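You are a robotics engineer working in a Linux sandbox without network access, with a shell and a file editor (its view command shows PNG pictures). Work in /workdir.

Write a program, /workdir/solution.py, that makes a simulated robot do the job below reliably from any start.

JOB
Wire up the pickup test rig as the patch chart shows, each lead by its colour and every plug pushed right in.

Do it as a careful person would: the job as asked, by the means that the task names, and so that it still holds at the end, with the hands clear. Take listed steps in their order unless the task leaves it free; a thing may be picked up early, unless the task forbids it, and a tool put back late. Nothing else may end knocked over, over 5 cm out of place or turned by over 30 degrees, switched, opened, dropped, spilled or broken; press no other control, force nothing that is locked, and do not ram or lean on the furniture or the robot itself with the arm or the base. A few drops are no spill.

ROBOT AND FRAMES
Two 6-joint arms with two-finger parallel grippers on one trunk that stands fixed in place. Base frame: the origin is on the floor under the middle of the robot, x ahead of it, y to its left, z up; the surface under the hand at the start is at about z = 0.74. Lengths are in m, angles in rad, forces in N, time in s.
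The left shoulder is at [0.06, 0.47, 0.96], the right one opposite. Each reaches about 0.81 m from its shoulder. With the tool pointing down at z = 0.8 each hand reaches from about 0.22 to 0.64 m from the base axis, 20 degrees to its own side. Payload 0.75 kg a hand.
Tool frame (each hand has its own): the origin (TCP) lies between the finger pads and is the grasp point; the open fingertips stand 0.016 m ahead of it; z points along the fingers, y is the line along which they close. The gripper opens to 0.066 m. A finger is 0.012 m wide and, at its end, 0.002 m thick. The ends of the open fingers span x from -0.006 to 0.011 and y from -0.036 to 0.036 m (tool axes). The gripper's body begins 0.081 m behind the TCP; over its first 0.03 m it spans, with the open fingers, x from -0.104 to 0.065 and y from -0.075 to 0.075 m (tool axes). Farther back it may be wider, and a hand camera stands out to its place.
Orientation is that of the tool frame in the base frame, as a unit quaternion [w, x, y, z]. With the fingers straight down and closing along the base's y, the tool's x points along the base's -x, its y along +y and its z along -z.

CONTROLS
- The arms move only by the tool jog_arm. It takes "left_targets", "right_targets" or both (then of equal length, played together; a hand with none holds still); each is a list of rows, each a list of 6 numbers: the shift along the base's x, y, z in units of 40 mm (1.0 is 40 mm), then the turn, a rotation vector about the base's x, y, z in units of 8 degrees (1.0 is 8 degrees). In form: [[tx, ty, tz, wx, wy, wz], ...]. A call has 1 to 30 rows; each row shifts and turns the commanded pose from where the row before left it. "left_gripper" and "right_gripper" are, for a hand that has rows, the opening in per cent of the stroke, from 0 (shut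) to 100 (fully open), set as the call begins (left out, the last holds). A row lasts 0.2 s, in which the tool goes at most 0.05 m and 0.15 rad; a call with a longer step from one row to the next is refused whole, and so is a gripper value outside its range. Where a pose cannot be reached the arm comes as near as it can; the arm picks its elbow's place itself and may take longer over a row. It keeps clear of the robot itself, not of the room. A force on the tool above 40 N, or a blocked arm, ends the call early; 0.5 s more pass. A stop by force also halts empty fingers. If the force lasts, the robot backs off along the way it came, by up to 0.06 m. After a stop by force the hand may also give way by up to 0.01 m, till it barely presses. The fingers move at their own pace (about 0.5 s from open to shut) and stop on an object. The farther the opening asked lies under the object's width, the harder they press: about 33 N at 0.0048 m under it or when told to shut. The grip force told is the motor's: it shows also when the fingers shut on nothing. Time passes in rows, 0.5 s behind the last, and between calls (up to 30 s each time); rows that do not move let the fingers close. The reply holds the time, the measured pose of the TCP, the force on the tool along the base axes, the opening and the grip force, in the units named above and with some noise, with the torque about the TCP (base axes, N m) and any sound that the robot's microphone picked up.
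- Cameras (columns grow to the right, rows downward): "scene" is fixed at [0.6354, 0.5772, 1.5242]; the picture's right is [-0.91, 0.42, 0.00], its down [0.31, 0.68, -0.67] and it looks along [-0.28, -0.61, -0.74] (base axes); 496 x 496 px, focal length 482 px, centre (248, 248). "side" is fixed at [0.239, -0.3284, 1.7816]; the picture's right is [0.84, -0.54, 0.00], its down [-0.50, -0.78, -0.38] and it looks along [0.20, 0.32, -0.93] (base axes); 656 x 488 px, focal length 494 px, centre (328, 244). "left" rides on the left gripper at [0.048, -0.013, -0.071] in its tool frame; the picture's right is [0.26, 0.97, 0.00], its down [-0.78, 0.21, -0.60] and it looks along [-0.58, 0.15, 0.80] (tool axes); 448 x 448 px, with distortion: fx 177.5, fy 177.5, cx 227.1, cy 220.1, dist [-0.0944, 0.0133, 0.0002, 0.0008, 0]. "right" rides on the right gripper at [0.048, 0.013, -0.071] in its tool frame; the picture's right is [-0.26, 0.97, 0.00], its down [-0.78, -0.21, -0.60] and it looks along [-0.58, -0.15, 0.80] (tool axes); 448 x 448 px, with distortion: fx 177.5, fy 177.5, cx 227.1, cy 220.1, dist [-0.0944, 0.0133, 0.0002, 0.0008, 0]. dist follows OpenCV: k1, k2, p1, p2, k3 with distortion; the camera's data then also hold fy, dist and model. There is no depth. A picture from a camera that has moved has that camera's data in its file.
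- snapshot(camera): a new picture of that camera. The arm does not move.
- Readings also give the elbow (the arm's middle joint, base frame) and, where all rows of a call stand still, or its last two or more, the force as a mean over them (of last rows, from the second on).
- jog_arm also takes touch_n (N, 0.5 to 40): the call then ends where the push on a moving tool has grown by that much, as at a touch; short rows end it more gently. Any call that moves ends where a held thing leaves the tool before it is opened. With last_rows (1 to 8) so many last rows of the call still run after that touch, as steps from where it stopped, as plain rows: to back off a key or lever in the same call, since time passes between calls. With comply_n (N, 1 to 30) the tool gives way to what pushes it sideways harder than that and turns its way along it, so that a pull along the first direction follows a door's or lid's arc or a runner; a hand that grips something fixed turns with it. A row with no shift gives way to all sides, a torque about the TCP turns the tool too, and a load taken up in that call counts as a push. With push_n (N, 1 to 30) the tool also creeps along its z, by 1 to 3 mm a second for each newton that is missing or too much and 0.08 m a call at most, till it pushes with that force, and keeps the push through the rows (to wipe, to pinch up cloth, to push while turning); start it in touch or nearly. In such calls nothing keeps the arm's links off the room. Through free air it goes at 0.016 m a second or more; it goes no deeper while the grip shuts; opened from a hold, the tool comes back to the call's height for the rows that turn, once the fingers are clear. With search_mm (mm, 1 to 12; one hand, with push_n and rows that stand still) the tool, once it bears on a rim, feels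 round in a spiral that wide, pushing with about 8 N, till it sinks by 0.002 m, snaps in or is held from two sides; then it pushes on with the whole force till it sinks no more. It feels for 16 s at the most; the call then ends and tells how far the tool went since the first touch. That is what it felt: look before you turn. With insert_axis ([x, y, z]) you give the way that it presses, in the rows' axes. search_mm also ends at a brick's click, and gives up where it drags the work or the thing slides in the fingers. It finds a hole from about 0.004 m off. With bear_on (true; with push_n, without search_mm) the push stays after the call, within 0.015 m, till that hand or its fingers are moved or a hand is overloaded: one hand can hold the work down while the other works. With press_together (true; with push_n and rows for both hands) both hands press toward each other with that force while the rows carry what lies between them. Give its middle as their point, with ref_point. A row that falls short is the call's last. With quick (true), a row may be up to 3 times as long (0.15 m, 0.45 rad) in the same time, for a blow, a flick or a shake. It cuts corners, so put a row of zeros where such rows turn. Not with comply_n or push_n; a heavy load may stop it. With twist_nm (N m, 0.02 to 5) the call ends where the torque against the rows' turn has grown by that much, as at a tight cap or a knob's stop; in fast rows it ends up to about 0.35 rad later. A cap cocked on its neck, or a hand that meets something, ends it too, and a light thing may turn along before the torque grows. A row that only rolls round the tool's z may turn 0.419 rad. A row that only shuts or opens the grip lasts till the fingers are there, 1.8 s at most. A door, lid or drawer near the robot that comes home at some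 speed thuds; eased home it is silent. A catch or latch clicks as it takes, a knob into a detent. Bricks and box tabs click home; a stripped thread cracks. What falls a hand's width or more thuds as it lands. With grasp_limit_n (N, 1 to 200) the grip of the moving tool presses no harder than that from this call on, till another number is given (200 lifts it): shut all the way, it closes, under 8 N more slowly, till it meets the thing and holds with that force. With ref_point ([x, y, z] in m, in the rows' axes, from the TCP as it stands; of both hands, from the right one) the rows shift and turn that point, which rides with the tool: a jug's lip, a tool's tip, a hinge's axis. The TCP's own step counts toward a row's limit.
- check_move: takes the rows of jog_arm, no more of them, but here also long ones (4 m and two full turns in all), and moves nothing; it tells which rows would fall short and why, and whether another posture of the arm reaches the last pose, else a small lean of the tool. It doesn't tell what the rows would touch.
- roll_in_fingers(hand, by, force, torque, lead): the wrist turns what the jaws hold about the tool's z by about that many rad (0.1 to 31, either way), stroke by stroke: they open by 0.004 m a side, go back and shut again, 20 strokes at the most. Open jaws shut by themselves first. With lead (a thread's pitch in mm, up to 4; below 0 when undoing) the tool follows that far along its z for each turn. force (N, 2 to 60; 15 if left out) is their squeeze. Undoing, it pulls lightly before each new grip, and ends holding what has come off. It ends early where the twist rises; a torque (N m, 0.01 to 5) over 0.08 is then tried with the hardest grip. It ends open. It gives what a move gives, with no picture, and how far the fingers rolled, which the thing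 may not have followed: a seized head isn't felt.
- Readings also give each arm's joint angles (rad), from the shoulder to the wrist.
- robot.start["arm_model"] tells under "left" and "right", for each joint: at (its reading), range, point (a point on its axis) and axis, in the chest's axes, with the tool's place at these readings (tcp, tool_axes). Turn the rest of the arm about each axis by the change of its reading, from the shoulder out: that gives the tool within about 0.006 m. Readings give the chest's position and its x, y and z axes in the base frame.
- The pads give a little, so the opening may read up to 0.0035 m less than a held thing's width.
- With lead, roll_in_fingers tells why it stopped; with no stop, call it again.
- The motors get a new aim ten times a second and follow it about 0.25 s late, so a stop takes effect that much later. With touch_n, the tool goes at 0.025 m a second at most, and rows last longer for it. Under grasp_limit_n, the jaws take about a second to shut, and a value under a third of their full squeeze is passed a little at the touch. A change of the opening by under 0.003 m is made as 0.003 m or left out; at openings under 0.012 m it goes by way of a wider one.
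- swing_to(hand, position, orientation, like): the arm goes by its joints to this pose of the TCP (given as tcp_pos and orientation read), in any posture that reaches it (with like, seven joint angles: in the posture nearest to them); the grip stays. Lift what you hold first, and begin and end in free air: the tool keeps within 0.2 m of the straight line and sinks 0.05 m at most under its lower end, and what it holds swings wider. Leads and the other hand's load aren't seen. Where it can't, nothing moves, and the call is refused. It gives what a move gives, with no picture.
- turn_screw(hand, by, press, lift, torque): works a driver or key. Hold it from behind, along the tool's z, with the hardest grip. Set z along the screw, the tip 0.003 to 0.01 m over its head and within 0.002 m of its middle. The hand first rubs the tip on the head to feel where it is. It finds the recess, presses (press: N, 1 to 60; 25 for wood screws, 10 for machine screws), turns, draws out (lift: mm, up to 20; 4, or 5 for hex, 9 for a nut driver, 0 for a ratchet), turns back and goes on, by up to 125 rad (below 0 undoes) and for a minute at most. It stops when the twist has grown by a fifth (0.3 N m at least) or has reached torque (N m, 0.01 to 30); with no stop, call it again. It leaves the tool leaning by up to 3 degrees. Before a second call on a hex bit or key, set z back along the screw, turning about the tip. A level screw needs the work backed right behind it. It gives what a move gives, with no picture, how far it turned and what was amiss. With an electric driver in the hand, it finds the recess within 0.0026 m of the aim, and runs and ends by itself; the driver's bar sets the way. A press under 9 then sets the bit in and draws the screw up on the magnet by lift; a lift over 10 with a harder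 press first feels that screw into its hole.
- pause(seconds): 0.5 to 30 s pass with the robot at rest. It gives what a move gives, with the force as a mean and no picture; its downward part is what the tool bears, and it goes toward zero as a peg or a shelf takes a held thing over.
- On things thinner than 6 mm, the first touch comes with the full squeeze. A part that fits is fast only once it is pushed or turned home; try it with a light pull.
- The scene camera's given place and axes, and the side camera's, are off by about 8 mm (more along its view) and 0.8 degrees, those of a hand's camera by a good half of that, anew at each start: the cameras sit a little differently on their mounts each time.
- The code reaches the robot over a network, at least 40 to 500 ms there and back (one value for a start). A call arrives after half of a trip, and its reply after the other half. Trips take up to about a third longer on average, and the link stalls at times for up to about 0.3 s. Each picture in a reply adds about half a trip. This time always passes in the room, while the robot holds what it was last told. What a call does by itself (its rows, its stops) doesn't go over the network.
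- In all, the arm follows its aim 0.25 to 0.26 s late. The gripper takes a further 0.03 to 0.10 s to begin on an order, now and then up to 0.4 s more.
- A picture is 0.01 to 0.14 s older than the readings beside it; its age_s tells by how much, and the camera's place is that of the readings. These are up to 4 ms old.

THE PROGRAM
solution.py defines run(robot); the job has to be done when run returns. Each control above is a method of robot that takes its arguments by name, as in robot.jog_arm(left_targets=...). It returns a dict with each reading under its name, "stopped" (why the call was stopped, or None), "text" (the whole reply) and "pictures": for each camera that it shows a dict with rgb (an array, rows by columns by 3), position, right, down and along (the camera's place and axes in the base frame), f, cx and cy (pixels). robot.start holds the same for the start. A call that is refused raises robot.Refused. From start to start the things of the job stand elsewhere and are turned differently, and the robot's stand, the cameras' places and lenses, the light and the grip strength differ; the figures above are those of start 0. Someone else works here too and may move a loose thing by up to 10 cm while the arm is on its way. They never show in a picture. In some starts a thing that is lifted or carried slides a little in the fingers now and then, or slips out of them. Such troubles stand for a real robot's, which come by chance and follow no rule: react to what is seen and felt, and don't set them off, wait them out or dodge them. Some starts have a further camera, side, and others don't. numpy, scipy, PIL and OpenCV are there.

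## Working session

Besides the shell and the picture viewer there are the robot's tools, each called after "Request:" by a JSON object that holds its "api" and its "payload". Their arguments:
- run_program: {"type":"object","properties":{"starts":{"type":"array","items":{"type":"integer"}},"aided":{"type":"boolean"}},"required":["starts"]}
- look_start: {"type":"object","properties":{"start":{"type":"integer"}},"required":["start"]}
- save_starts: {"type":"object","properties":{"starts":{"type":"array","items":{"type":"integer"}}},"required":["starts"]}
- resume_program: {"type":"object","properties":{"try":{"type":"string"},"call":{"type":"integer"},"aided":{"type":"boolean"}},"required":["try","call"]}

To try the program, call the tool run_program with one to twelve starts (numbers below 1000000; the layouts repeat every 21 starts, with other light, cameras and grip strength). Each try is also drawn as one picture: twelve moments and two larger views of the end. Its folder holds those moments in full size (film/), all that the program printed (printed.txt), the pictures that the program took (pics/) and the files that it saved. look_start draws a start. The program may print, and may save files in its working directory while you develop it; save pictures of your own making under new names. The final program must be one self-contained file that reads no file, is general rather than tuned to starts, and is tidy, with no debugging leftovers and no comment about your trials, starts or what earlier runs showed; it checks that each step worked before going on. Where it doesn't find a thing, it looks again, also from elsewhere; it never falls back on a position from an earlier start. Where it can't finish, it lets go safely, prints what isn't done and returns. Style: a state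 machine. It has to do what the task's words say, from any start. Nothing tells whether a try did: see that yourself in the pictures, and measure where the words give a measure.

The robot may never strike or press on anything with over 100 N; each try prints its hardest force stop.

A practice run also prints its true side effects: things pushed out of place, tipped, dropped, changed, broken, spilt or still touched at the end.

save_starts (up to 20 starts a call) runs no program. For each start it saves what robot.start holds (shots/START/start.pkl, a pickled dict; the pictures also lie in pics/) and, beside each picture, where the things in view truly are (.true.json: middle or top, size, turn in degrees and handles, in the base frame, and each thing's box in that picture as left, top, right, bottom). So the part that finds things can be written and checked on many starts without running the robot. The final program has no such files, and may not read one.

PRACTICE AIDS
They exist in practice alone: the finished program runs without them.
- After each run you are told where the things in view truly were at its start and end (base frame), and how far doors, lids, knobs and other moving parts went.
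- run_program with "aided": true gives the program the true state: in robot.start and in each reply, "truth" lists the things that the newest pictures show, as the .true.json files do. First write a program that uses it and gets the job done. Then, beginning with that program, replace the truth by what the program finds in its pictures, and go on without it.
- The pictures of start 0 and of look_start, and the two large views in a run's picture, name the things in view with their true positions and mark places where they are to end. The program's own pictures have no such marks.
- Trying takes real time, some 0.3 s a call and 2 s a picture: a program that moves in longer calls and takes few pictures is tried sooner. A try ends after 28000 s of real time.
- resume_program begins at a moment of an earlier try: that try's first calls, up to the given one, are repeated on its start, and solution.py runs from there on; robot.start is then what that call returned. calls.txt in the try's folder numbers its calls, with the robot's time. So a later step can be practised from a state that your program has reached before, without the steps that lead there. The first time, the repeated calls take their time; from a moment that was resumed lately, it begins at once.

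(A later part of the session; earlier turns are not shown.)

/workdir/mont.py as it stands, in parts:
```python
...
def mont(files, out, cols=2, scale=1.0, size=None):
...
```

```bash
cd /workdir && cat src/f_chart.py src/g_plans.py src/dev.py ld.py mont.py
```

```text
# ---------------------------------------------------------------- the chart
# It shows the panel a little enlarged on a leaning board, with a dot of the lead's colour on each socket.

CHART_SCALE, CHART_LEAN, CHART_MIDDLE_HEIGHT = 1.036, rad(60), 0.14
CHART_DOTS = CHART_SCALE * np.array([(*place, 0) for place in SOCKETS.values()])


def coloured_dots(view):
    """The colours and the pixels of the round coloured spots in a view."""
    colours, pixels = [], []
    for colour in HUES:
        image = cv2.GaussianBlur(view.colour_map(colour), (0, 0), 1.6)
        peaks = np.argwhere((image == cv2.dilate(image, np.ones((7, 7), np.uint8))) & (image > 0.4))
        colours += [colour] * len(peaks)
        pixels += list(peaks[:, ::-1])
    return colours, np.array(pixels, float).reshape(-1, 2)


def read_wiring(view, table):
    """Each lead's two sockets and the chart's place and axes, or None where the view does not show them all."""
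    camera = view.camera
    colours, pixels = coloured_dots(view)
    if len(pixels) < 2 * len(HUES):
        return None
    marks = np.ones(camera.rgb.shape[:2], np.uint8)
    marks[tuple(pixels.astype(int).T[::-1])] = 0
    nearness = np.exp(-(cv2.distanceTransform(marks, cv2.DIST_L2, 5) / 5) ** 2)
    places = plane_grid(0.55, 0.95, -0.45, 0.35, table + CHART_MIDDLE_HEIGHT, 0.006).reshape(-1, 1, 3)
    guesses = []
    for yaw in rad(np.arange(-40, 41, 4)):
        axes = rot_z(yaw) @ rot_y(-CHART_LEAN)
        scores = camera.sample(places + CHART_DOTS @ axes.T, nearness).sum(1)
        guesses.append((scores.max(), places[scores.argmax(), 0], axes))
    _, place, axes = max(guesses, key=lambda guess: guess[0])

    def offsets(change):
        dots = camera.project(place + change[:3] + CHART_DOTS @ (rot(change[3:]) @ axes).T)
        return dots[:, None] - pixels

    def nearest(change):
        every = offsets(change)
        return every[np.arange(len(every)), norm(every, axis=2).argmin(1)].ravel()

    change = robust_fit(nearest, np.zeros(6), np.zeros(6), [0.02] * 3 + [0.1] * 3, (4, 3, 2, 2, 1.5, 1.5))[0]
    wiring = {}
    for name, distances in zip(SOCKETS, norm(offsets(change), axis=2)):
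        wiring.setdefault(colours[distances.argmin()] if distances.min() < 3 else "white", []).append(name)
    if len(wiring) != len(HUES) + 1 or any(len(names) != 2 for names in wiring.values()):
        return None
    return wiring, place + change[:3], rot(change[3:]) @ axes


# ---------------------------------------------------------------- plans

GRIP_ALONG = -0.0015
PICK_OPENING, RELEASE_OPENING = 38, 32
DIRECT_TILTS = rad(np.array([42, 47, 37, 52, 32, 27]))
ROLLS = rad(np.array(sorted(range(-165, 181, 15), key=abs)))
CORD_REACH = 0.19
HOVER = 0.02


class Grasp:
    """How a hand takes a plug: with the fingers tilted toward its pin, and the camera on the pin's side unless flipped."""

    def __init__(self, arm, tilt, flipped=False):
        self.arm, self.tilt = arm, tilt
        self.turn = rot_y(tilt) @ rot_z(np.pi * flipped)
        self.point = (0.016 + 0.006 * abs(np.tan(tilt)) - 0.006 / np.cos(tilt)) * UP
        self.held = Plug(self.point - GRIP_ALONG * self.turn[0], self.turn[0], across=self.turn[1])

    def pose(self, plug):
        axes = plug.axes @ self.turn
        return plug.at(GRIP_ALONG) - axes @ self.point, axes

    def joints(self, room, plug):
        """The joints at the grasp and before it, or None where the hand does not get there."""
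        place, axes = self.pose(plug)
        if axes[2, 2] > -0.3:
            return None
        low, high = (self.arm.inverse(place + shift, axes) for shift in (0.003 * UP, 0.005 * UP - 0.03 * axes[:, 2]))
        if min(self.arm.slack(low), self.arm.slack(high)) < 0.05 or abs(low - high).max() > 0.7:
            return None
        if any(room.clearance(self.arm, q, PICK_OPENING / 100 * STROKE) < 0.001 for q in (low, high)):
            return None
        return low, high

    def options(self, room, plug):
        """The plug, rolled to each side from which this grasp gets at it, with the joints there."""
        for roll in ROLLS:
            rolled = plug.rolled(roll)
            poses = self.joints(room, rolled)
            if poses:
                yield rolled, poses[0]


def upright(held, yaw):
    """Tool axes that point the held plug straight down, the fingers toward yaw."""
    axes = leaning(yaw, np.arctan2(held.direction[0], held.direction[2]))
    return rot(np.cross(axes @ held.direction, -UP)) @ axes


def way_round(room, start, end):
    """Points that lead a trailing cord from start round the rig's corner to end, which lies in front of it."""
    (x, y, _), height = room.to_panel(start), room.to_panel(end)[2]
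    side, points = np.sign(y), []
    if x > -0.02:
        points.append((x - 0.08, side * max(abs(y), 0.29)))
    if x > -0.13 and abs(y) > 0.15:
        points.append((-0.16, side * 0.26))
    return [np.maximum(point, (0.27, -1, 0)) for point in [room.to_base((*point, height)) for point in points] + [end]]


class Planner:
    """Rates the ways of bringing a plug to one socket; anchor is the socket that its other end is in, if any."""

    def __init__(self, room, arms, socket, anchor, noise):
        self.room, self.arms, self.socket, self.anchor, self.noise = room, arms, socket, anchor, noise
        self.cord_root = None if anchor is None else room.socket(anchor) + 0.034 * UP
        grasps = [Grasp(arm, tilt) for tilt, arm in product(DIRECT_TILTS, arms)]
        ways = [(grasp, self.insertion(grasp.arm, grasp.held)) for grasp in grasps]
        self.direct_grasps = [(grasp, way[0] + 3 * abs(grasp.tilt - DIRECT_TILTS[0])) for grasp, way in ways if way]

    def insertion(self, arm, held):
        """The cost and the tool axes of the best way to put a held plug into the socket, or None."""
        room, socket, ways, width = self.room, self.socket, [], RELEASE_OPENING / 100 * STROKE
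        for turn in rad(np.arange(-90, 121, 7.5)):
            axes = upright(held, room.yaw + turn)
            place = room.socket(socket) - axes @ held.at(PIN_TIP)
            poses = [arm.inverse(place + shift, axes) for shift in (-PIN_LENGTH * UP, HOVER * UP, -0.04 * axes[:, 2])]
            if min(map(arm.slack, poses)) < 0.06 or np.ptp(poses, axis=0).max() > 0.8:
                continue
            if any(room.clearance(arm, q, width, [socket]) < 0.001 for q in poses):
                continue
            seated = poses[0]
            beside = room.clearance(arm, seated, width, ["rig", socket])
            cost = (0.3 * abs(turn) + 2 * max(0.6 - seated[4], 0) + 2 * max(1.1 - seated[2], 0) + 60 * max(0.012 - beside, 0)
                    + 2 * max(0.3 - arm.slack(seated), 0) + 4 * room.intrusion(arm, seated, width, [socket]))
            ways.append((cost + self.noise(), axes))
        return min(ways, key=lambda way: way[0]) if ways else None

    def grasp_cost(self, grasp, plug, q, view):
        """How awkward, tight and crowded a grasp is."""
        room, arm, width = self.room, grasp.arm, PICK_OPENING / 100 * STROKE
        place, axes = grasp.pose(plug)
        fingers = np.array(list(product((-0.006, 0, 0.006), (-0.016, -0.012, 0.012, 0.016), [0.013])))
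        cost = (0.5 * np.arccos(-axes[2, 2]) + 0.5 * abs(plug.axes[2, 1]) + 2 * max(0.3 - arm.slack(q), 0)
                + 60 * max(0.012 - room.clearance(arm, q, width, ["table", "rig"]), 0)
                + 4 * room.intrusion(arm, q, width, [self.anchor]) + 4 * view.clutter(place + fingers @ axes.T))
        if self.anchor:
            t = np.linspace(0.15, 0.9, 12)[:, None]
            handles = (plug.at(PLUG_TAIL), plug.at(PLUG_TAIL - 0.1), self.cord_root + 0.1 * UP, self.cord_root)
            cord = sum(weight * t ** k * (1 - t) ** (3 - k) * handle for k, (weight, handle) in enumerate(zip((1, 3, 3, 1), handles)))
            centres, radii = arm.spheres(q, width)
            cost += 8 * np.maximum(radii + 0.004 - norm(cord[:, None] - centres, axis=2), 0).max(1).sum()
        return cost + 3 * (1 - plug.score) + self.noise()

    def direct_ways(self, plug, view):
        """Cost, grasp and rolled plug for each way that leads straight into the socket."""
        return [(cost + self.grasp_cost(grasp, rolled, q, view), grasp, rolled, None)
                for grasp, cost in self.direct_grasps for rolled, q in grasp.options(self.room, plug)]

    def takeable(self, plug):
        return any(any(grasp.options(self.room, plug)) for grasp, _ in self.direct_grasps[:6])

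    def resting_places(self):
        """Poses in front of the rig in which to leave a plug so that it can be taken for the socket; best first."""
        room, places = self.room, []
        for x, y in product((-0.145, -0.165), np.arange(-0.27, 0.3, 0.03)):
            if self.anchor:
                tip = room.to_base((x, y, 0.002 - RIG_HEIGHT))
                outward = (tip - self.cord_root) * (1, 1, 0)
                for dip in rad(np.array([50, 30, 10])) if 0.1 < norm(outward) < 0.17 else ():
                    direction = np.cos(dip) * unit(outward) - np.sin(dip) * UP
                    cost = 10 * norm(outward) - dip + 2 * (y - SOCKETS[self.anchor][1])
                    places.append((cost, Plug(tip - PIN_TIP * direction + 0.003 * UP, direction)))
            else:
                for way in (1, -1):
                    plug = Plug(room.to_base((x - 0.01, y, PLUG_RADIUS - RIG_HEIGHT)), heading(room.yaw + way * rad(85)))
                    places.append((3 * abs(y - SOCKETS[self.socket][1]) + abs(x), plug))
        places = [(cost + self.noise(), plug) for cost, plug in places if min(plug.at(PIN_TIP)[0], plug.at(-0.05)[0]) > 0.25]
        places = [plug for _, plug in sorted(places, key=lambda place: place[0]) if self.takeable(plug)]
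        sure = [all(self.takeable(Plug(plug.middle, rot_z(turn) @ plug.direction)) for turn in (-0.3, 0.3)) for plug in places]
        return [plug for wanted in (True, False) for plug, good in zip(places, sure) if good == wanted]

    def rest_for(self, grasp, places):
        """The first of these places that a grasp can reach, with its rank, or None."""
        for rank, place in enumerate(places):
            for rolled, _ in grasp.options(self.room, place):
                return rank, rolled
        return None

    def indirect_ways(self, plugs, view):
        """Cost, grasp, rolled plug and resting place for each way of moving a plug to where it can be taken better."""
        places, ways = self.resting_places(), []
        for arm, tilt, flipped in product(self.arms, rad(np.arange(-45, 46, 15)), (False, True)):
            grasp = Grasp(arm, tilt, flipped)
            options = [option for plug in plugs for option in grasp.options(self.room, plug)]
            rest = options and self.rest_for(grasp, places)
            for rolled, q in options if rest else ():
                ways.append((self.grasp_cost(grasp, rolled, q, view) + 0.08 * rest[0] + 0.3 * abs(tilt), grasp, rolled, rest[1]))
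        return ways



# ---- development harness
import pickle as _pk, os as _os, time as _tm
np.set_printoptions(precision=4,suppress=True,linewidth=200)
def say(*a):
    with open('log.txt','a') as f: print(f'[{Rec.n}]',*a,file=f)
class Rec:
    n=0
    def __init__(s,robot): s._r=robot; s.start=robot.start; s.Refused=robot.Refused
    def __getattr__(s,name):
        def f(**k):
            if _tm.time()-_t0>LIMIT: say('REAL TIME LIMIT'); raise SystemExit
            r=getattr(s._r,name)(**k); Rec.n+=1
            with open('calls.pkl','ab') as o: _pk.dump((Rec.n,name,k,{a:b for a,b in r.items() if a!='pictures'}),o)
            return r
        return f
def checkpoint(obj,link,tag=''):
    r=link.robot; link.robot=None
    _os.makedirs('ck',exist_ok=True); _pk.dump(obj,open(f'ck/{Rec.n}.pkl','wb')); link.robot=r; say('checkpoint',tag)
def keep(cam,tag,**extra):
    extra['armname']=cam.arm.name
    _os.makedirs('views',exist_ok=True)
    _pk.dump(dict(picture=cam.picture,place=cam.place,axes=cam.axes,**extra),open(f'views/{Rec.n:04d}_{tag}.pkl','wb'))
    cv2.imwrite(f'views/{Rec.n:04d}_{tag}.png',cam.rgb[...,::-1])
import sys as _sys, types as _ty
_m=_ty.ModuleType('sol'); _sys.modules['sol']=_m
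def _register():
    for k,v in list(globals().items()):
        if isinstance(v,type) and v.__module__==__name__: v.__module__='sol'; setattr(_m,k,v)
def restore(robot,path):
    _register()
    obj=_pk.load(open(path,'rb')); link=obj[0]; link.robot=Rec(robot); Rec.n=int(_os.path.basename(path)[:-4]); return obj
def shot(link,c,tag=''):
    cv2.imwrite(f'views/{Rec.n+1:04d}_{c}{tag}.png',link.call('snapshot',camera=c)['pictures'][c]['rgb'][...,::-1])
def show(job,p):
    return f'<{np.round(job.room.to_panel(p.middle)*1000,1)} yaw {np.degrees(wrap(p.yaw-job.room.yaw)):.0f} dip {np.degrees(p.dip):.1f} s {p.score:.2f}>'
LIMIT=600
STOP=lambda job,state:False
def trace(job,state):
    say('==',state.__name__,job.colour,job.socket,job.arm.name,'t',job.link.reading['clock'],'real',round(_tm.time()-_t0),'cpu',round(_tm.process_time()),_tm.strftime('%H:%M:%S'))
    if state.__name__ in ('read_chart','survey','choose','carry','aim','lay_down','finish'):
        _register();l=job.link;r=l.robot;l.robot=None;l.reading.pop('pictures',None);v=job.views;job.views=None
        _os.makedirs('ck',exist_ok=True);_pk.dump((l,job,state.__name__),open(f'ck/{Rec.n}.pkl','wb'));l.robot=r;job.views=v
    if STOP(job,state): raise SystemExit
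_t0=_tm.time()
def begin(robot,ck=None):
    _register()
    try:
        if ck:
            l,job,state=restore(robot,'/workdir/runs/'+ck);job.run(getattr(job,state))
        else:
            job=Job(Rec(robot));job.run(job.start)
    except SystemExit: pass
    except Exception:
        import traceback;say(traceback.format_exc())
import sys,types,pickle,glob,numpy as np,cv2
src=''.join(open(f).read() for f in sorted(glob.glob('/workdir/src/[a-z]_*.py')))
S=types.ModuleType('sol');sys.modules['sol']=S;exec(compile(src,'sol','exec'),S.__dict__)
globals().update({k:v for k,v in S.__dict__.items() if not k.startswith('__')})
np.set_printoptions(precision=4,suppress=True,linewidth=200)
def view(f):
    d=pickle.load(open(f,'rb'));c=Camera(d['picture'],d['place'],d['axes']);c.extra=d;return c
def calls(run):
    f=open(run+'/calls.pkl','rb');o=[]
    while 1:
        try:o.append(pickle.load(f))
        except EOFError:return o
def V(f,room=None):
    c=view(f);c.fingers=c.extra['fingers'];return View(c,room or c.extra['room'])
def VN(run,n): return V(glob.glob(f'/workdir/runs/{run}/views/{n:04d}*.pkl')[0])
import sys, cv2, numpy as np
def mont(files, out, cols=2, scale=1.0, size=None):
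    ims=[cv2.imread(f) if isinstance(f,str) else f for f in files]
    ims=[cv2.resize(i,None,fx=scale,fy=scale,interpolation=cv2.INTER_CUBIC if scale>1 else cv2.INTER_AREA) for i in ims]
    h=max(i.shape[0] for i in ims); w=max(i.shape[1] for i in ims)
    rows=(len(ims)+cols-1)//cols
    M=np.zeros((rows*h,cols*w,3),np.uint8)
    for k,i in enumerate(ims):
        M[(k//cols)*h:(k//cols)*h+i.shape[0],(k%cols)*w:(k%cols)*w+i.shape[1]]=i
        if isinstance(files[k],str):
            cv2.putText(M,'/'.join(files[k].split('/')[-3:]).replace('/pics','').replace('.png',''),((k%cols)*w+3,(k//cols)*h+12),0,0.42,(0,255,255),1)
    cv2.imwrite(out,M)
if __name__=='__main__':
    mont(sys.argv[4:],sys.argv[1],int(sys.argv[2]),float(sys.argv[3]))
```

```bash
cd /workdir && cat src/h_job.py
```

```text
# ---------------------------------------------------------------- the job

TABLE_HEIGHT = 0.74
CALIBRATION_POSES = ((-0.07, -0.05, 0.11, 0, 0), (-0.08, 0.03, 0.09, 0, 35), (-0.05, 0, 0.09, 75, 35), (-0.04, -0.1, 0.09, -25, 30),
                     (-0.05, -0.08, 0.1, 110, 5), (-0.05, -0.1, 0.1, -70, 0), (-0.05, -0.02, 0.08, 40, 15))
CHART_POSES = ((-0.04, 0, 0.15, 0, 72), (-0.04, -0.08, 0.15, 15, 72), (-0.08, 0.05, 0.18, -10, 68), (-0.04, -0.12, 0.17, -5, 75),
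               (-0.04, 0.08, 0.17, 15, 75), (0.02, 0, 0.17, 0, 70))
SURVEY_SPOTS = ((-0.05, 0.31), (-0.05, -0.31), (0.13, 0.32), (0.13, -0.32), (-0.17, 0.1), (-0.17, -0.1),
                (0, 0.1), (0, -0.1), (-0.15, 0.42), (-0.15, -0.42), (0.05, 0.48), (0.05, -0.48))
PECKS = np.array([(0, 0), (1.4, 0), (-1.4, 0), (0.5, 1.2), (-0.5, -1.2), (2.8, 0), (-2.8, 0), (-1.2, 1.2), (1.2, -1.2),
                  (2.2, 1.2), (-2.2, -1.2), (4.2, 0), (-4.2, 0)]) / 1000
ROCKS = rad(np.array([2.5, -2.5, 5, -5, 7.5, -7.5]))
MOST_ATTEMPTS, MOST_SETBACKS = 12, 60


class Job:
    """The state machine: each state is a method that returns the next state."""

    def __init__(self, robot):
        self.link = Link(robot)
        self.arms = [Arm(self.link, "left"), Arm(self.link, "right")]
        self.calibration = Calibration(self.arms, TABLE_HEIGHT)
        self.room = Room(TABLE_HEIGHT)
        self.generator = np.random.default_rng(0)
        self.arm, self.parked, self.setbacks = self.arms[1], set(), 0
        self.wiring, self.seated, self.last_seen, self.attempts = {}, {}, {}, Counter()
        self.colour = self.socket = self.planner = None
        self.views = self.plugs = self.plug = self.grasp = self.rest = None
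        self.held = self.axes = self.tip = self.hole = self.snapped = None

    def run(self, state):
        while state:
            trace(self, state)
            try:
                state = state()
            except (Setback, self.link.robot.Refused) as setback:
                say('SETBACK', self.colour, setback)
                self.setbacks += 1
                state = self.recover if self.setbacks < MOST_SETBACKS else None

    # ---- helpers

    def noise(self):
        """Noise for the plans' costs that grows with each attempt, so that a failed way is not simply repeated."""
        return min(0.3 * (self.attempts[self.socket] - 1), 1.0) * self.generator.random()

    def travel(self, goal, opening=None, step=0.035, allowed=None):
        arm = self.arm
        width = max(arm.reading("gripper_width"), (opening or 0) / 100 * STROKE)
        cargo = [(*self.held.at(along), 0.003) for along in (0.01, PIN_TIP - 0.003)] if self.held else ()
        path = self.room.route(arm, arm.joints, goal, width, step, cargo, allowed)
        if path is None:
            raise Setback("found no free way for the hand")
        arm.follow(path, opening=opening, still=1)

    def park(self):
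        arm = self.arm
        if arm not in self.parked:
            self.travel(arm.inverse(np.array([0.3, -0.42 * arm.side, 1.03]), leaning(0, 0)), step=0.045)
            self.parked.add(arm)

    def use(self, arm):
        if arm is not self.arm:
            self.park()
        self.arm = arm
        self.parked.discard(arm)

    def look(self, tag=''):
        camera = self.arm.look()
        keep(camera, f'{self.colour}_{tag}', fingers=camera.fingers, room=self.room, pose=self.arm.pose)
        return View(camera, self.room)

    def look_at(self, target, distances, tag='', arms=None, **wishes):
        """A view of target by the hand that suits it, or None."""
        for arm in arms or sorted(self.arms, key=lambda arm: norm(target - arm.shoulder) - 0.12 * (arm is self.arm)):
            q = self.room.viewpoint(arm, target, distances, **wishes)
            if q is not None:
                self.use(arm)
                self.travel(q, opening=100)
                return self.look(tag)
        return None

    def look_across(self, plug, sight, arm, distances, tag=''):
        """A view of a plug that tells how far along the line of sight it is, or None."""
        def slant_cost(slant):
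            return 5 * max(0.7 - abs(np.cross(slant, sight) @ plug.direction), 0) + 0.5 * (1 - slant[2])

        return self.look_at(plug.middle, distances, tag, [arm], slant_cost=slant_cost)

    def free_plugs(self, view, colour):
        """The plugs of a lead that a view seems to show outside the sockets, likeliest first."""
        points, eye = view.blobs(colour, self.room), view.camera.place
        for name in self.seated:
            if self.seated[name] == colour:
                rays = unit(self.room.socket(name) + np.outer((0.005, 0.015, 0.025), UP) - eye)
                points = [point for point in points if norm(rays - unit(point - eye), axis=1).min() * norm(point - eye) > 0.009]
        plugs = []
        for plug in sorted((lying_plug(view, colour, point) for point in points[:5]), key=lambda plug: -plug.score):
            if plug.score > 0.5 and all(norm(plug.middle - other.middle) > 0.01 for other in plugs):
                plugs.append(plug)
        return plugs

    def check_grip(self):
        if self.arm.reading("gripper_width") < 0.008:
            raise Setback("the plug slipped out of the fingers")

    def lift(self):
        arm = self.arm
        place, axes = arm.pose
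        for shift in (0.035 * UP, 0.03 * UP - 0.02 * axes[:, 2], 0.015 * UP):
            path = arm.line(arm.joints, place + shift, step=0.012)
            if path:
                arm.follow(path)
                return

    def withdraw(self):
        """Draws the open fingers back from the plug that they have let go."""
        arm = self.arm
        place, axes = arm.pose
        for shift in (0.012 * UP - 0.045 * axes[:, 2], -0.035 * axes[:, 2], 0.03 * UP - 0.02 * axes[:, 2], 0.04 * UP):
            path = arm.line(arm.joints, place + shift, step=0.012)
            if path:
                arm.follow(path, still=1)
                return

    def bring(self, goal, points):
        """Carries the held plug by way of these points to the joints of goal, never drawing its cord tight."""
        arm, room, root = self.arm, self.room, self.planner.cord_root
        stops, axes = [goal], arm.forward(goal)[1]
        for point in points[::-1]:
            turns = [rot_z(k * np.pi / 12) @ each for k in range(24) for each in (axes, arm.pose[1])]
            poses = [arm.inverse(point - turned @ self.held.middle, turned) for turned in turns]
            poses = [q for q in poses if arm.slack(q) > 0.1 and room.clearance(arm, q, 0.012) > 0.012]
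            if poses:
                here = arm.joints
                stops.insert(0, min(poses, key=lambda q: norm(q - stops[0]) ** 2 + 0.5 * norm(q - here) ** 2))

        def span(q):
            return norm(self.held.out_of_frame(*arm.forward(q)).at(PLUG_TAIL) - root)

        limit = None if root is None else max(CORD_REACH, span(arm.joints) + 0.005)
        for q in stops:
            self.travel(q, step=0.025, allowed=limit and (lambda q: span(q) < limit))
            self.check_grip()
            self.last_seen[self.colour] = arm.locate(self.held.middle)

    # ---- states

    def start(self):
        for arm in self.arms:
            self.arm = arm
            self.park()
        return self.calibrate

    def calibrate(self):
        for arm in self.arms:
            self.use(arm)
            for x, y in ((0.43, 0.03), (0.4, 0.1), (0.43, -0.05), (0.48, 0.05)):
                if not self.calibration.count(arm):
                    self.calibrate_at(np.array([x, y - 0.13 * (arm.side > 0), 0.91]), 10, 10)
            for x, y, z, yaw, tilt in CALIBRATION_POSES:
                if 0 < self.calibration.count(arm) < 9:
                    self.calibrate_at(self.room.to_base((x, arm.side * y + 0.06 * (arm.side < 0), z)), yaw, tilt)
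            if self.calibration.count(arm) < 4:
                raise Setback("did not see the rig")
        say('cal', self.calibration.rig, [(self.calibration.count(a), a.offsets, a.mount_error) for a in self.arms])
        return self.read_chart

    def calibrate_at(self, place, yaw, tilt):
        arm = self.arm
        q = arm.inverse(place, leaning(arm.side * rad(yaw), rad(tilt)))
        if arm.slack(q) > 0.05:
            self.travel(q)
            if self.calibration.add(arm, arm.look()):
                self.room.update(self.calibration.rig, self.seated)

    def read_chart(self):
        room = self.room
        for arm, (x, y, z, yaw, tilt) in product(self.arms[::-1], CHART_POSES):
            q = arm.inverse(room.origin + (x, y, z), leaning(rad(yaw), rad(tilt)))
            if arm.slack(q) > 0.05 and room.clearance(arm, q, STROKE) > 0.015:
                self.use(arm)
                self.travel(q)
                chart = read_wiring(self.look('chart'), room.table)
                say('chart', chart)
                if chart:
                    self.wiring, place, axes = chart
                    room.hard.put("chart", place - axes @ (0.008, 0, 0.02), axes, (0.155, 0.215, 0.025))
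                    return self.survey
        raise Setback("could not read the chart")

    def survey(self):
        scores = Counter()
        for x, y in sorted(SURVEY_SPOTS[:4], key=lambda spot: spot[1]):
            view = self.look_at(self.room.to_base((x, y, -RIG_HEIGHT)), (0.24,), 'survey')
            for colour in self.wiring if view else ():
                for plug in self.free_plugs(view, colour)[:1]:
                    score = plug.score - norm(plug.middle - view.camera.place)
                    if score > scores[colour]:
                        scores[colour], self.last_seen[colour] = score, plug.middle
        say('survey', self.last_seen, {k: round(float(v), 2) for k, v in scores.items()})
        return self.choose

    def choose(self):
        """Works from left to right, each lead's front socket first."""
        for colour in sorted(self.wiring, key=lambda colour: -max(SOCKETS[name][1] for name in self.wiring[colour])):
            ends = sorted(self.wiring[colour], key=lambda name: (SOCKETS[name][0], -SOCKETS[name][1]))
            free = [name for name in ends if name not in self.seated]
            if free and self.attempts[free[0]] < MOST_ATTEMPTS:
                self.colour, self.socket = colour, free[0]
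                self.attempts[self.socket] += 1
                anchor = next((name for name in ends if name in self.seated), None)
                self.planner = Planner(self.room, self.arms, self.socket, anchor, self.noise)
                return self.find
        return self.finish

    def find(self):
        room, colour, anchor = self.room, self.colour, self.planner.anchor
        spots = [room.to_base((x, y, -RIG_HEIGHT)) for x, y in SURVEY_SPOTS]
        if anchor:
            spots = [room.socket(anchor) + room.axes @ (x, y, 0) for x, y in product((-0.07, 0.04, -0.15), (-0.05, 0.08, -0.15))]
        if colour in self.last_seen:
            spots = [self.last_seen[colour]] + sorted(spots, key=lambda spot: norm(spot - self.last_seen[colour]))
        for number, spot in enumerate(spots):
            broad = room.axes[:, 1] if anchor and number % 3 < 2 else None
            wide = self.look_at(np.r_[spot[:2], room.level(spot) + 0.01], (0.23,) if anchor else (0.17, 0.23), 'wide', broad=broad)
            guesses = self.free_plugs(wide, colour) if wide else []
            say('guesses', [show(self, g) for g in guesses])
            self.views, self.plugs = [wide], [plug for plug in guesses if plug.score > 0.88]
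            if self.plugs and not anchor and self.attempts[self.socket] == 1:
                return self.plan
            for guess in guesses[:2]:
                close = self.look_across(guess, unit(wide.camera.place - guess.middle), wide.camera.arm, (0.14, 0.18, 0.22), 'close')
                if close:
                    self.views = [wide, close]
                    near = [plug for plug in self.free_plugs(close, colour) if norm(plug.middle - guess.middle) < 0.1]
                    plugs = [spatial_plug(self.views, colour, plug.middle, room.table) for plug in near[:3]]
                    self.plugs = [plug.sharpened(self.views, colour) for plug in plugs if plug.score > 0.72]
                    say('plugs', [show(self, p) for p in plugs], [show(self, p) for p in self.plugs])
                    if self.plugs:
                        return self.plan
        raise Setback("did not find the plug")

    def plan(self):
        """Takes the best way; of two loose plugs, that whose partner will end up on the side that is still free."""
        plugs, view, ways = self.plugs, self.views[-1], []
        for plug in plugs:
            penalty = 0.3 * any(np.cross(plug.direction, other.middle - plug.middle)[2] < -0.015 for other in plugs)
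            ways += [(cost + penalty, *rest) for cost, *rest in self.planner.direct_ways(plug, view)]
        detour = 2.5 + min((cost for _, cost in self.planner.direct_grasps), default=0)
        if all(way[0] > detour for way in ways):
            ways += [(cost + detour, *rest) for cost, *rest in self.planner.indirect_ways(plugs, view)]
        if not ways:
            raise Setback("found no way to take the plug")
        cost, self.grasp, self.plug, self.rest = min(ways, key=lambda way: way[0] + 0.15 * (way[1].arm is not self.arm))
        self.last_seen[self.colour] = self.plug.middle
        say('plan', len(ways), round(cost, 2), show(self, self.plug), self.grasp.arm.name, 'tilt', round(np.degrees(self.grasp.tilt)), 'z', self.grasp.pose(self.plug)[1][:, 2], 'rest', self.rest and show(self, self.rest))
        return self.measure

    def measure(self):
        """Fixes the plug's pose from the side and from just before the grasp."""
        grasp, plug, colour, arm = self.grasp, self.plug, self.colour, self.grasp.arm
        before = grasp.joints(self.room, plug)[1]
        sight = unit(arm.camera_pose(before)[0] - plug.middle)

        def suits(view):
            offset = view.camera.place - plug.middle
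            return view.camera.arm is arm and norm(offset) < 0.19 and abs(np.cross(unit(offset), sight) @ plug.direction) > 0.5

        views = [view for view in self.views if suits(view)]
        if not views:
            view = self.look_across(plug, sight, arm, (0.125, 0.15, 0.18), 'side')
            views = [view] if view else self.views
        self.use(arm)
        self.travel(before, opening=70)
        views = views + [self.look('before')]
        rough = plug.refined(views, colour, (0.004, 0.004, 0.003, 0.1, 0.1), 9)
        self.plug = rough.sharpened(views, colour).sharpened(views, colour)
        say('measure', show(self, rough), show(self, self.plug), 'shift', np.round((self.plug.middle - plug.middle) @ plug.axes * 1000, 1), 'base', [round(abs(np.cross(unit(v.camera.place - plug.middle), sight) @ plug.direction), 2) for v in views[:-1]])
        if rough.score < 0.7 or not grasp.joints(self.room, self.plug):
            raise Setback("the plug is not where it was")
        return self.pick

    def pick(self):
        arm, grasp, plug = self.arm, self.grasp, self.plug
        axes = grasp.pose(plug)[1]
        goal = plug.at(GRIP_ALONG)
        arm.follow([], still=1, opening=PICK_OPENING)
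        approach = Approach(arm, axes, grasp.point, -0.018 * axes[:, 2])
        approach.line_up(goal, 0.35, lambda miss: (abs(miss @ plug.axes) < (0.002, 0.002, 0.001)).all())
        miss = approach.glide(goal, (0.23, 0.11, 0))
        width = arm.grip(0)
        say('width', width, arm.reading('grasp_force'), 'passes', approach.passes, 'miss', np.round(miss @ plug.axes * 1000, 1))
        if not 0.008 < width < 0.02:
            raise Setback("the fingers missed the plug")
        held = plug.in_frame(*arm.pose)
        self.held = Plug(held.middle * (1, 0, 1), unit(held.direction * (1, 0, 1)), across=held.axes[:, 1])
        if not self.rest:
            seen = self.held.out_of_frame(*arm.pose).refined([self.look('shut')], self.colour, (0.002, 0.0005, 0, 0, 0)).in_frame(*arm.pose)
            shift = (seen.middle - self.held.middle) @ self.held.axes
            say('held', np.round(self.held.middle * 1000, 1), round(np.degrees(np.arctan2(*self.held.direction[::-2])), 1), round(seen.score, 2), 'shift', np.round(shift * 1000, 1))
            if width > 0.0125 or seen.score < 0.6 or abs((seen.middle - grasp.held.middle) @ seen.direction) > 0.005:
                raise Setback("the plug lies badly in the fingers")
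            self.held.middle += shift[0] * self.held.direction
        self.lift()
        self.check_grip()
        return self.lay_down if self.rest else self.carry

    def lay_down(self):
        arm, room = self.arm, self.room
        place, axes = self.grasp.pose(self.rest)
        points = [] if self.planner.anchor else way_round(room, arm.pose[0], self.rest.middle + 0.07 * UP)[:-1]
        self.bring(self.grasp.joints(room, self.rest)[1], points)
        arm.move(place + 0.003 * UP, axes, 0.006)
        self.held = None
        arm.grip(PICK_OPENING)
        self.last_seen[self.colour] = self.rest.middle
        self.withdraw()
        return self.choose

    def carry(self):
        arm, room = self.arm, self.room
        way = self.planner.insertion(arm, self.held)
        if way is None:
            raise Setback("found no way into the socket")
        self.axes, self.tip = way[1], self.held.at(PIN_TIP) + arm.pin_error
        hover = arm.inverse(room.socket(self.socket) + HOVER * UP - self.axes @ self.tip, self.axes)
        say('way', round(way[0], 2), 'yaw', round(np.degrees(np.arctan2(self.axes[1, 2], self.axes[0, 2]) - room.yaw)), np.round(hover, 2))
        front = room.to_base((-0.15, SOCKETS[self.socket][1] - 0.02, 0.035))
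        self.bring(hover, [] if self.planner.anchor else way_round(room, arm.pose[0], front))
        return self.aim

    def aim(self):
        """Finds the socket in the hand's own picture, then feels for it with the pin."""
        arm, room, axes, tip = self.arm, self.room, self.axes, self.tip
        view = self.look('hover')
        camera = view.camera
        found = track_panel(self.calibration.on_panel(camera), (8, 4), (0.0015, 0.004))
        hole = room.socket(self.socket)
        if found:
            hole = camera.place + camera.axes @ found[0].axes.T @ (np.r_[SOCKETS[self.socket], 0] - found[0].place)
        seen = self.held.out_of_frame(*arm.pose).refined([view], self.colour, (0.002, 0.0005, 0, 0, 0)).in_frame(*arm.pose)
        say('hole', bool(found), np.round((hole - room.socket(self.socket)) * 1000, 1), 'plug', round(seen.score, 2), np.round((seen.middle - self.held.middle) @ self.held.axes * 1000, 1), arm.reading('gripper_width'))
        forward = unit(axes[:, 2] * (1, 1, 0))
        frame = np.c_[forward, np.cross(UP, forward), UP]
        approach, tried = Approach(arm, axes, tip, 0.016 * UP), []
        for offset in PECKS:
            target = hole + frame[:, :2] @ offset
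            if any(norm((target - other)[:2]) < 0.0006 for other in tried):
                continue
            goal = target - 0.005 * UP
            miss = approach.line_up(goal, 0.48, lambda miss: (abs(miss @ frame) < (0.0008, 0.0006, 0.0015)).all())
            tried.append(target - miss)
            approach.glide(goal, (0.38, 0.28, 0.19, 0.09, 0))
            depths = [hole[2] - arm.locate(tip)[2]]
            if 0.002 < depths[0] < 0.004:
                approach.glide(goal, (-0.08, -0.16))
                depths.append(hole[2] - arm.locate(tip)[2])
            say('peck', offset * 1000, approach.passes, 'miss', np.round(miss @ frame * 1000, 1), 'depths', np.round(np.array(depths) * 1000, 1), 'at', np.round((arm.locate(tip) - hole) @ frame * 1000, 1))
            self.check_grip()
            if depths[-1] > 0.004:
                self.hole = np.r_[arm.locate(tip)[:2], hole[2]]
                say('PINERR', arm.name, np.round((self.hole - hole) @ frame * 1000, 1), 'learnt', np.round(arm.pin_error @ axes.T @ frame * 1000, 1))
                arm.pin_error += 0.3 * np.clip((hole - self.hole) @ axes, -0.002, 0.002)
                return self.push
        raise Setback("the pin did not find the socket")

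    def push(self):
        """Presses harder while the plug stands; where it binds on its way in, rocks it upright first."""
        arm, axes, tip, hole = self.arm, self.axes, self.tip, self.hole
        snaps, rocks = self.link.snaps, list(ROCKS)
        force, trim, depth = 3, np.zeros(6), hole[2] - arm.locate(tip)[2]

        def press(force, lead):
            point = hole - depth * UP
            level, lower = (arm.inverse(point - k * UP - axes @ tip, axes, arm.aim) for k in (0, lead))
            if level is None or lower is None:
                raise Setback("the push was out of reach")
            arm.press(lower + trim, point, force)
            say('push', force, 'at', np.round((arm.locate(tip) - hole) * 1000, 1), 'rot', np.round(np.degrees(rotvec(arm.pose[1] @ self.axes.T)), 1), arm.reading('force'), self.link.snaps - snaps)
            return hole[2] - arm.locate(tip)[2]

        for _ in range(30):
            before, depth = depth, press(force, 0.0015)
            self.check_grip()
            trim += 0.5 * (arm.inverse(hole - depth * UP - axes @ tip, axes, arm.aim) - arm.joints)
            if self.link.snaps > snaps or force > 22 or depth > 0.017:
                break
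            if depth - before > 0.0008:
                force += 0.5
            elif depth < 0.0075 and force > 6 and rocks:
                axes = rot(rocks.pop(0) * self.axes[:, 1]) @ self.axes
            else:
                force += 3.5
        self.snapped = self.link.snaps > snaps
        if self.snapped:
            press(force + 1, 0)
        press(0, 0)
        if not self.snapped and depth < 0.009:
            raise Setback("the plug did not go in")
        return self.release

    def release(self):
        arm, room = self.arm, self.room
        self.held = None
        arm.grip(RELEASE_OPENING)
        self.withdraw()
        plug = Plug(room.socket(self.socket) + 0.012 * UP, -UP, across=self.axes[:, 1])
        plug = plug.refined([self.look('seated')], self.colour, (0.003, 0.001, 0, 0, 0))
        proud = plug.middle[2] - room.origin[2] - 0.012
        say('SEATED', self.socket, self.snapped, round(proud * 1000, 1), round(plug.score, 2))
        shot(self.link, 'scene')
        clear = plug.score > 0.8
        if not ((clear and proud < 0.0012) or (self.snapped and not (clear and proud > 0.003))):
            self.last_seen[self.colour] = plug.middle
            raise Setback("the plug is not right in")
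        self.seated[self.socket] = self.colour
        room.update(self.calibration.rig, self.seated)
        self.last_seen[self.colour] = room.to_base((-0.09, SOCKETS[self.socket][1] - 0.04, 0))
        return self.choose

    def recover(self):
        """Frees the hand after a setback, and lays down what it still holds."""
        arm, held = self.arm, self.held
        if held and 0.003 < arm.reading("gripper_width") < 0.02 and self.attempts[self.socket] < MOST_ATTEMPTS:
            self.attempts[self.socket] += 1
            self.lift()
            rest = self.planner.rest_for(self.grasp, self.planner.resting_places())
            if rest:
                self.rest = rest[1]
                return self.lay_down
        self.held = None
        arm.grip(PICK_OPENING)
        self.withdraw()
        return self.choose if self.wiring else self.calibrate

    def finish(self):
        self.park()
        missing = [name for name in SOCKETS if name not in self.seated]
        if missing:
            print("Not done: no plug is seated in " + ", ".join(missing) + ".")
        return None
```

```bash
cd /workdir && ls runs/023_start1/views/*.png | xargs -n1 basename | tr '\n' ' '; echo; ls runs/023_start0/views/*.png | xargs -n1 basename | tr '\n' ' '; nproc; free -g; cat > crop.py <<'E'
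import sys,cv2,glob
from mont import mont
out,cols,sc,x0,y0,x1,y1=sys.argv[1],int(sys.argv[2]),float(sys.argv[3]),*map(int,sys.argv[4:8])
mont([cv2.imread(f)[y0:y1,x0:x1] for f in sys.argv[8:]],out,cols,sc)
E
python crop.py t.png 4 2.2 140 110 320 310 runs/023_start1/views/*{shut,hover}.png runs/023_start0/views/*{shut,hover}.png
```

```text
0037_None_chart.png 0039_None_survey.png 0041_None_survey.png 0044_None_survey.png 0046_None_survey.png 0048_red_wide.png 0050_red_side.png 0052_red_before.png 0058_red_shut.png 0063_red_hover.png 0081_red_seated.png 0082_scene.png 0084_red_wide.png 0086_red_close.png 0088_red_side.png 0091_red_before.png 0095_red_wide.png 0097_red_close.png 0099_red_before.png 0103_red_wide.png 0105_red_close.png 0108_red_side.png 0112_red_before.png 0125_red_wide.png 0127_red_close.png 0129_red_before.png 0135_red_shut.png 0138_red_hover.png 
0037_None_chart.png 0039_None_survey.png 0041_None_survey.png 0044_None_survey.png 0046_None_survey.png 0048_red_wide.png 0050_red_side.png 0052_red_before.png 0057_red_shut.png 0061_red_hover.png 0078_red_seated.png 0079_scene.png 0081_red_wide.png 0083_red_close.png 0086_red_side.png 0088_red_before.png 0093_red_shut.png 0096_red_hover.png 0149_red_wide.png 0151_red_close.png 0153_red_side.png 0155_red_before.png 0160_red_shut.png 0163_red_hover.png 2
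               total        used        free      shared  buff/cache   available
Mem:               3           0           3           0           0           3
Swap:              0           0           0
```

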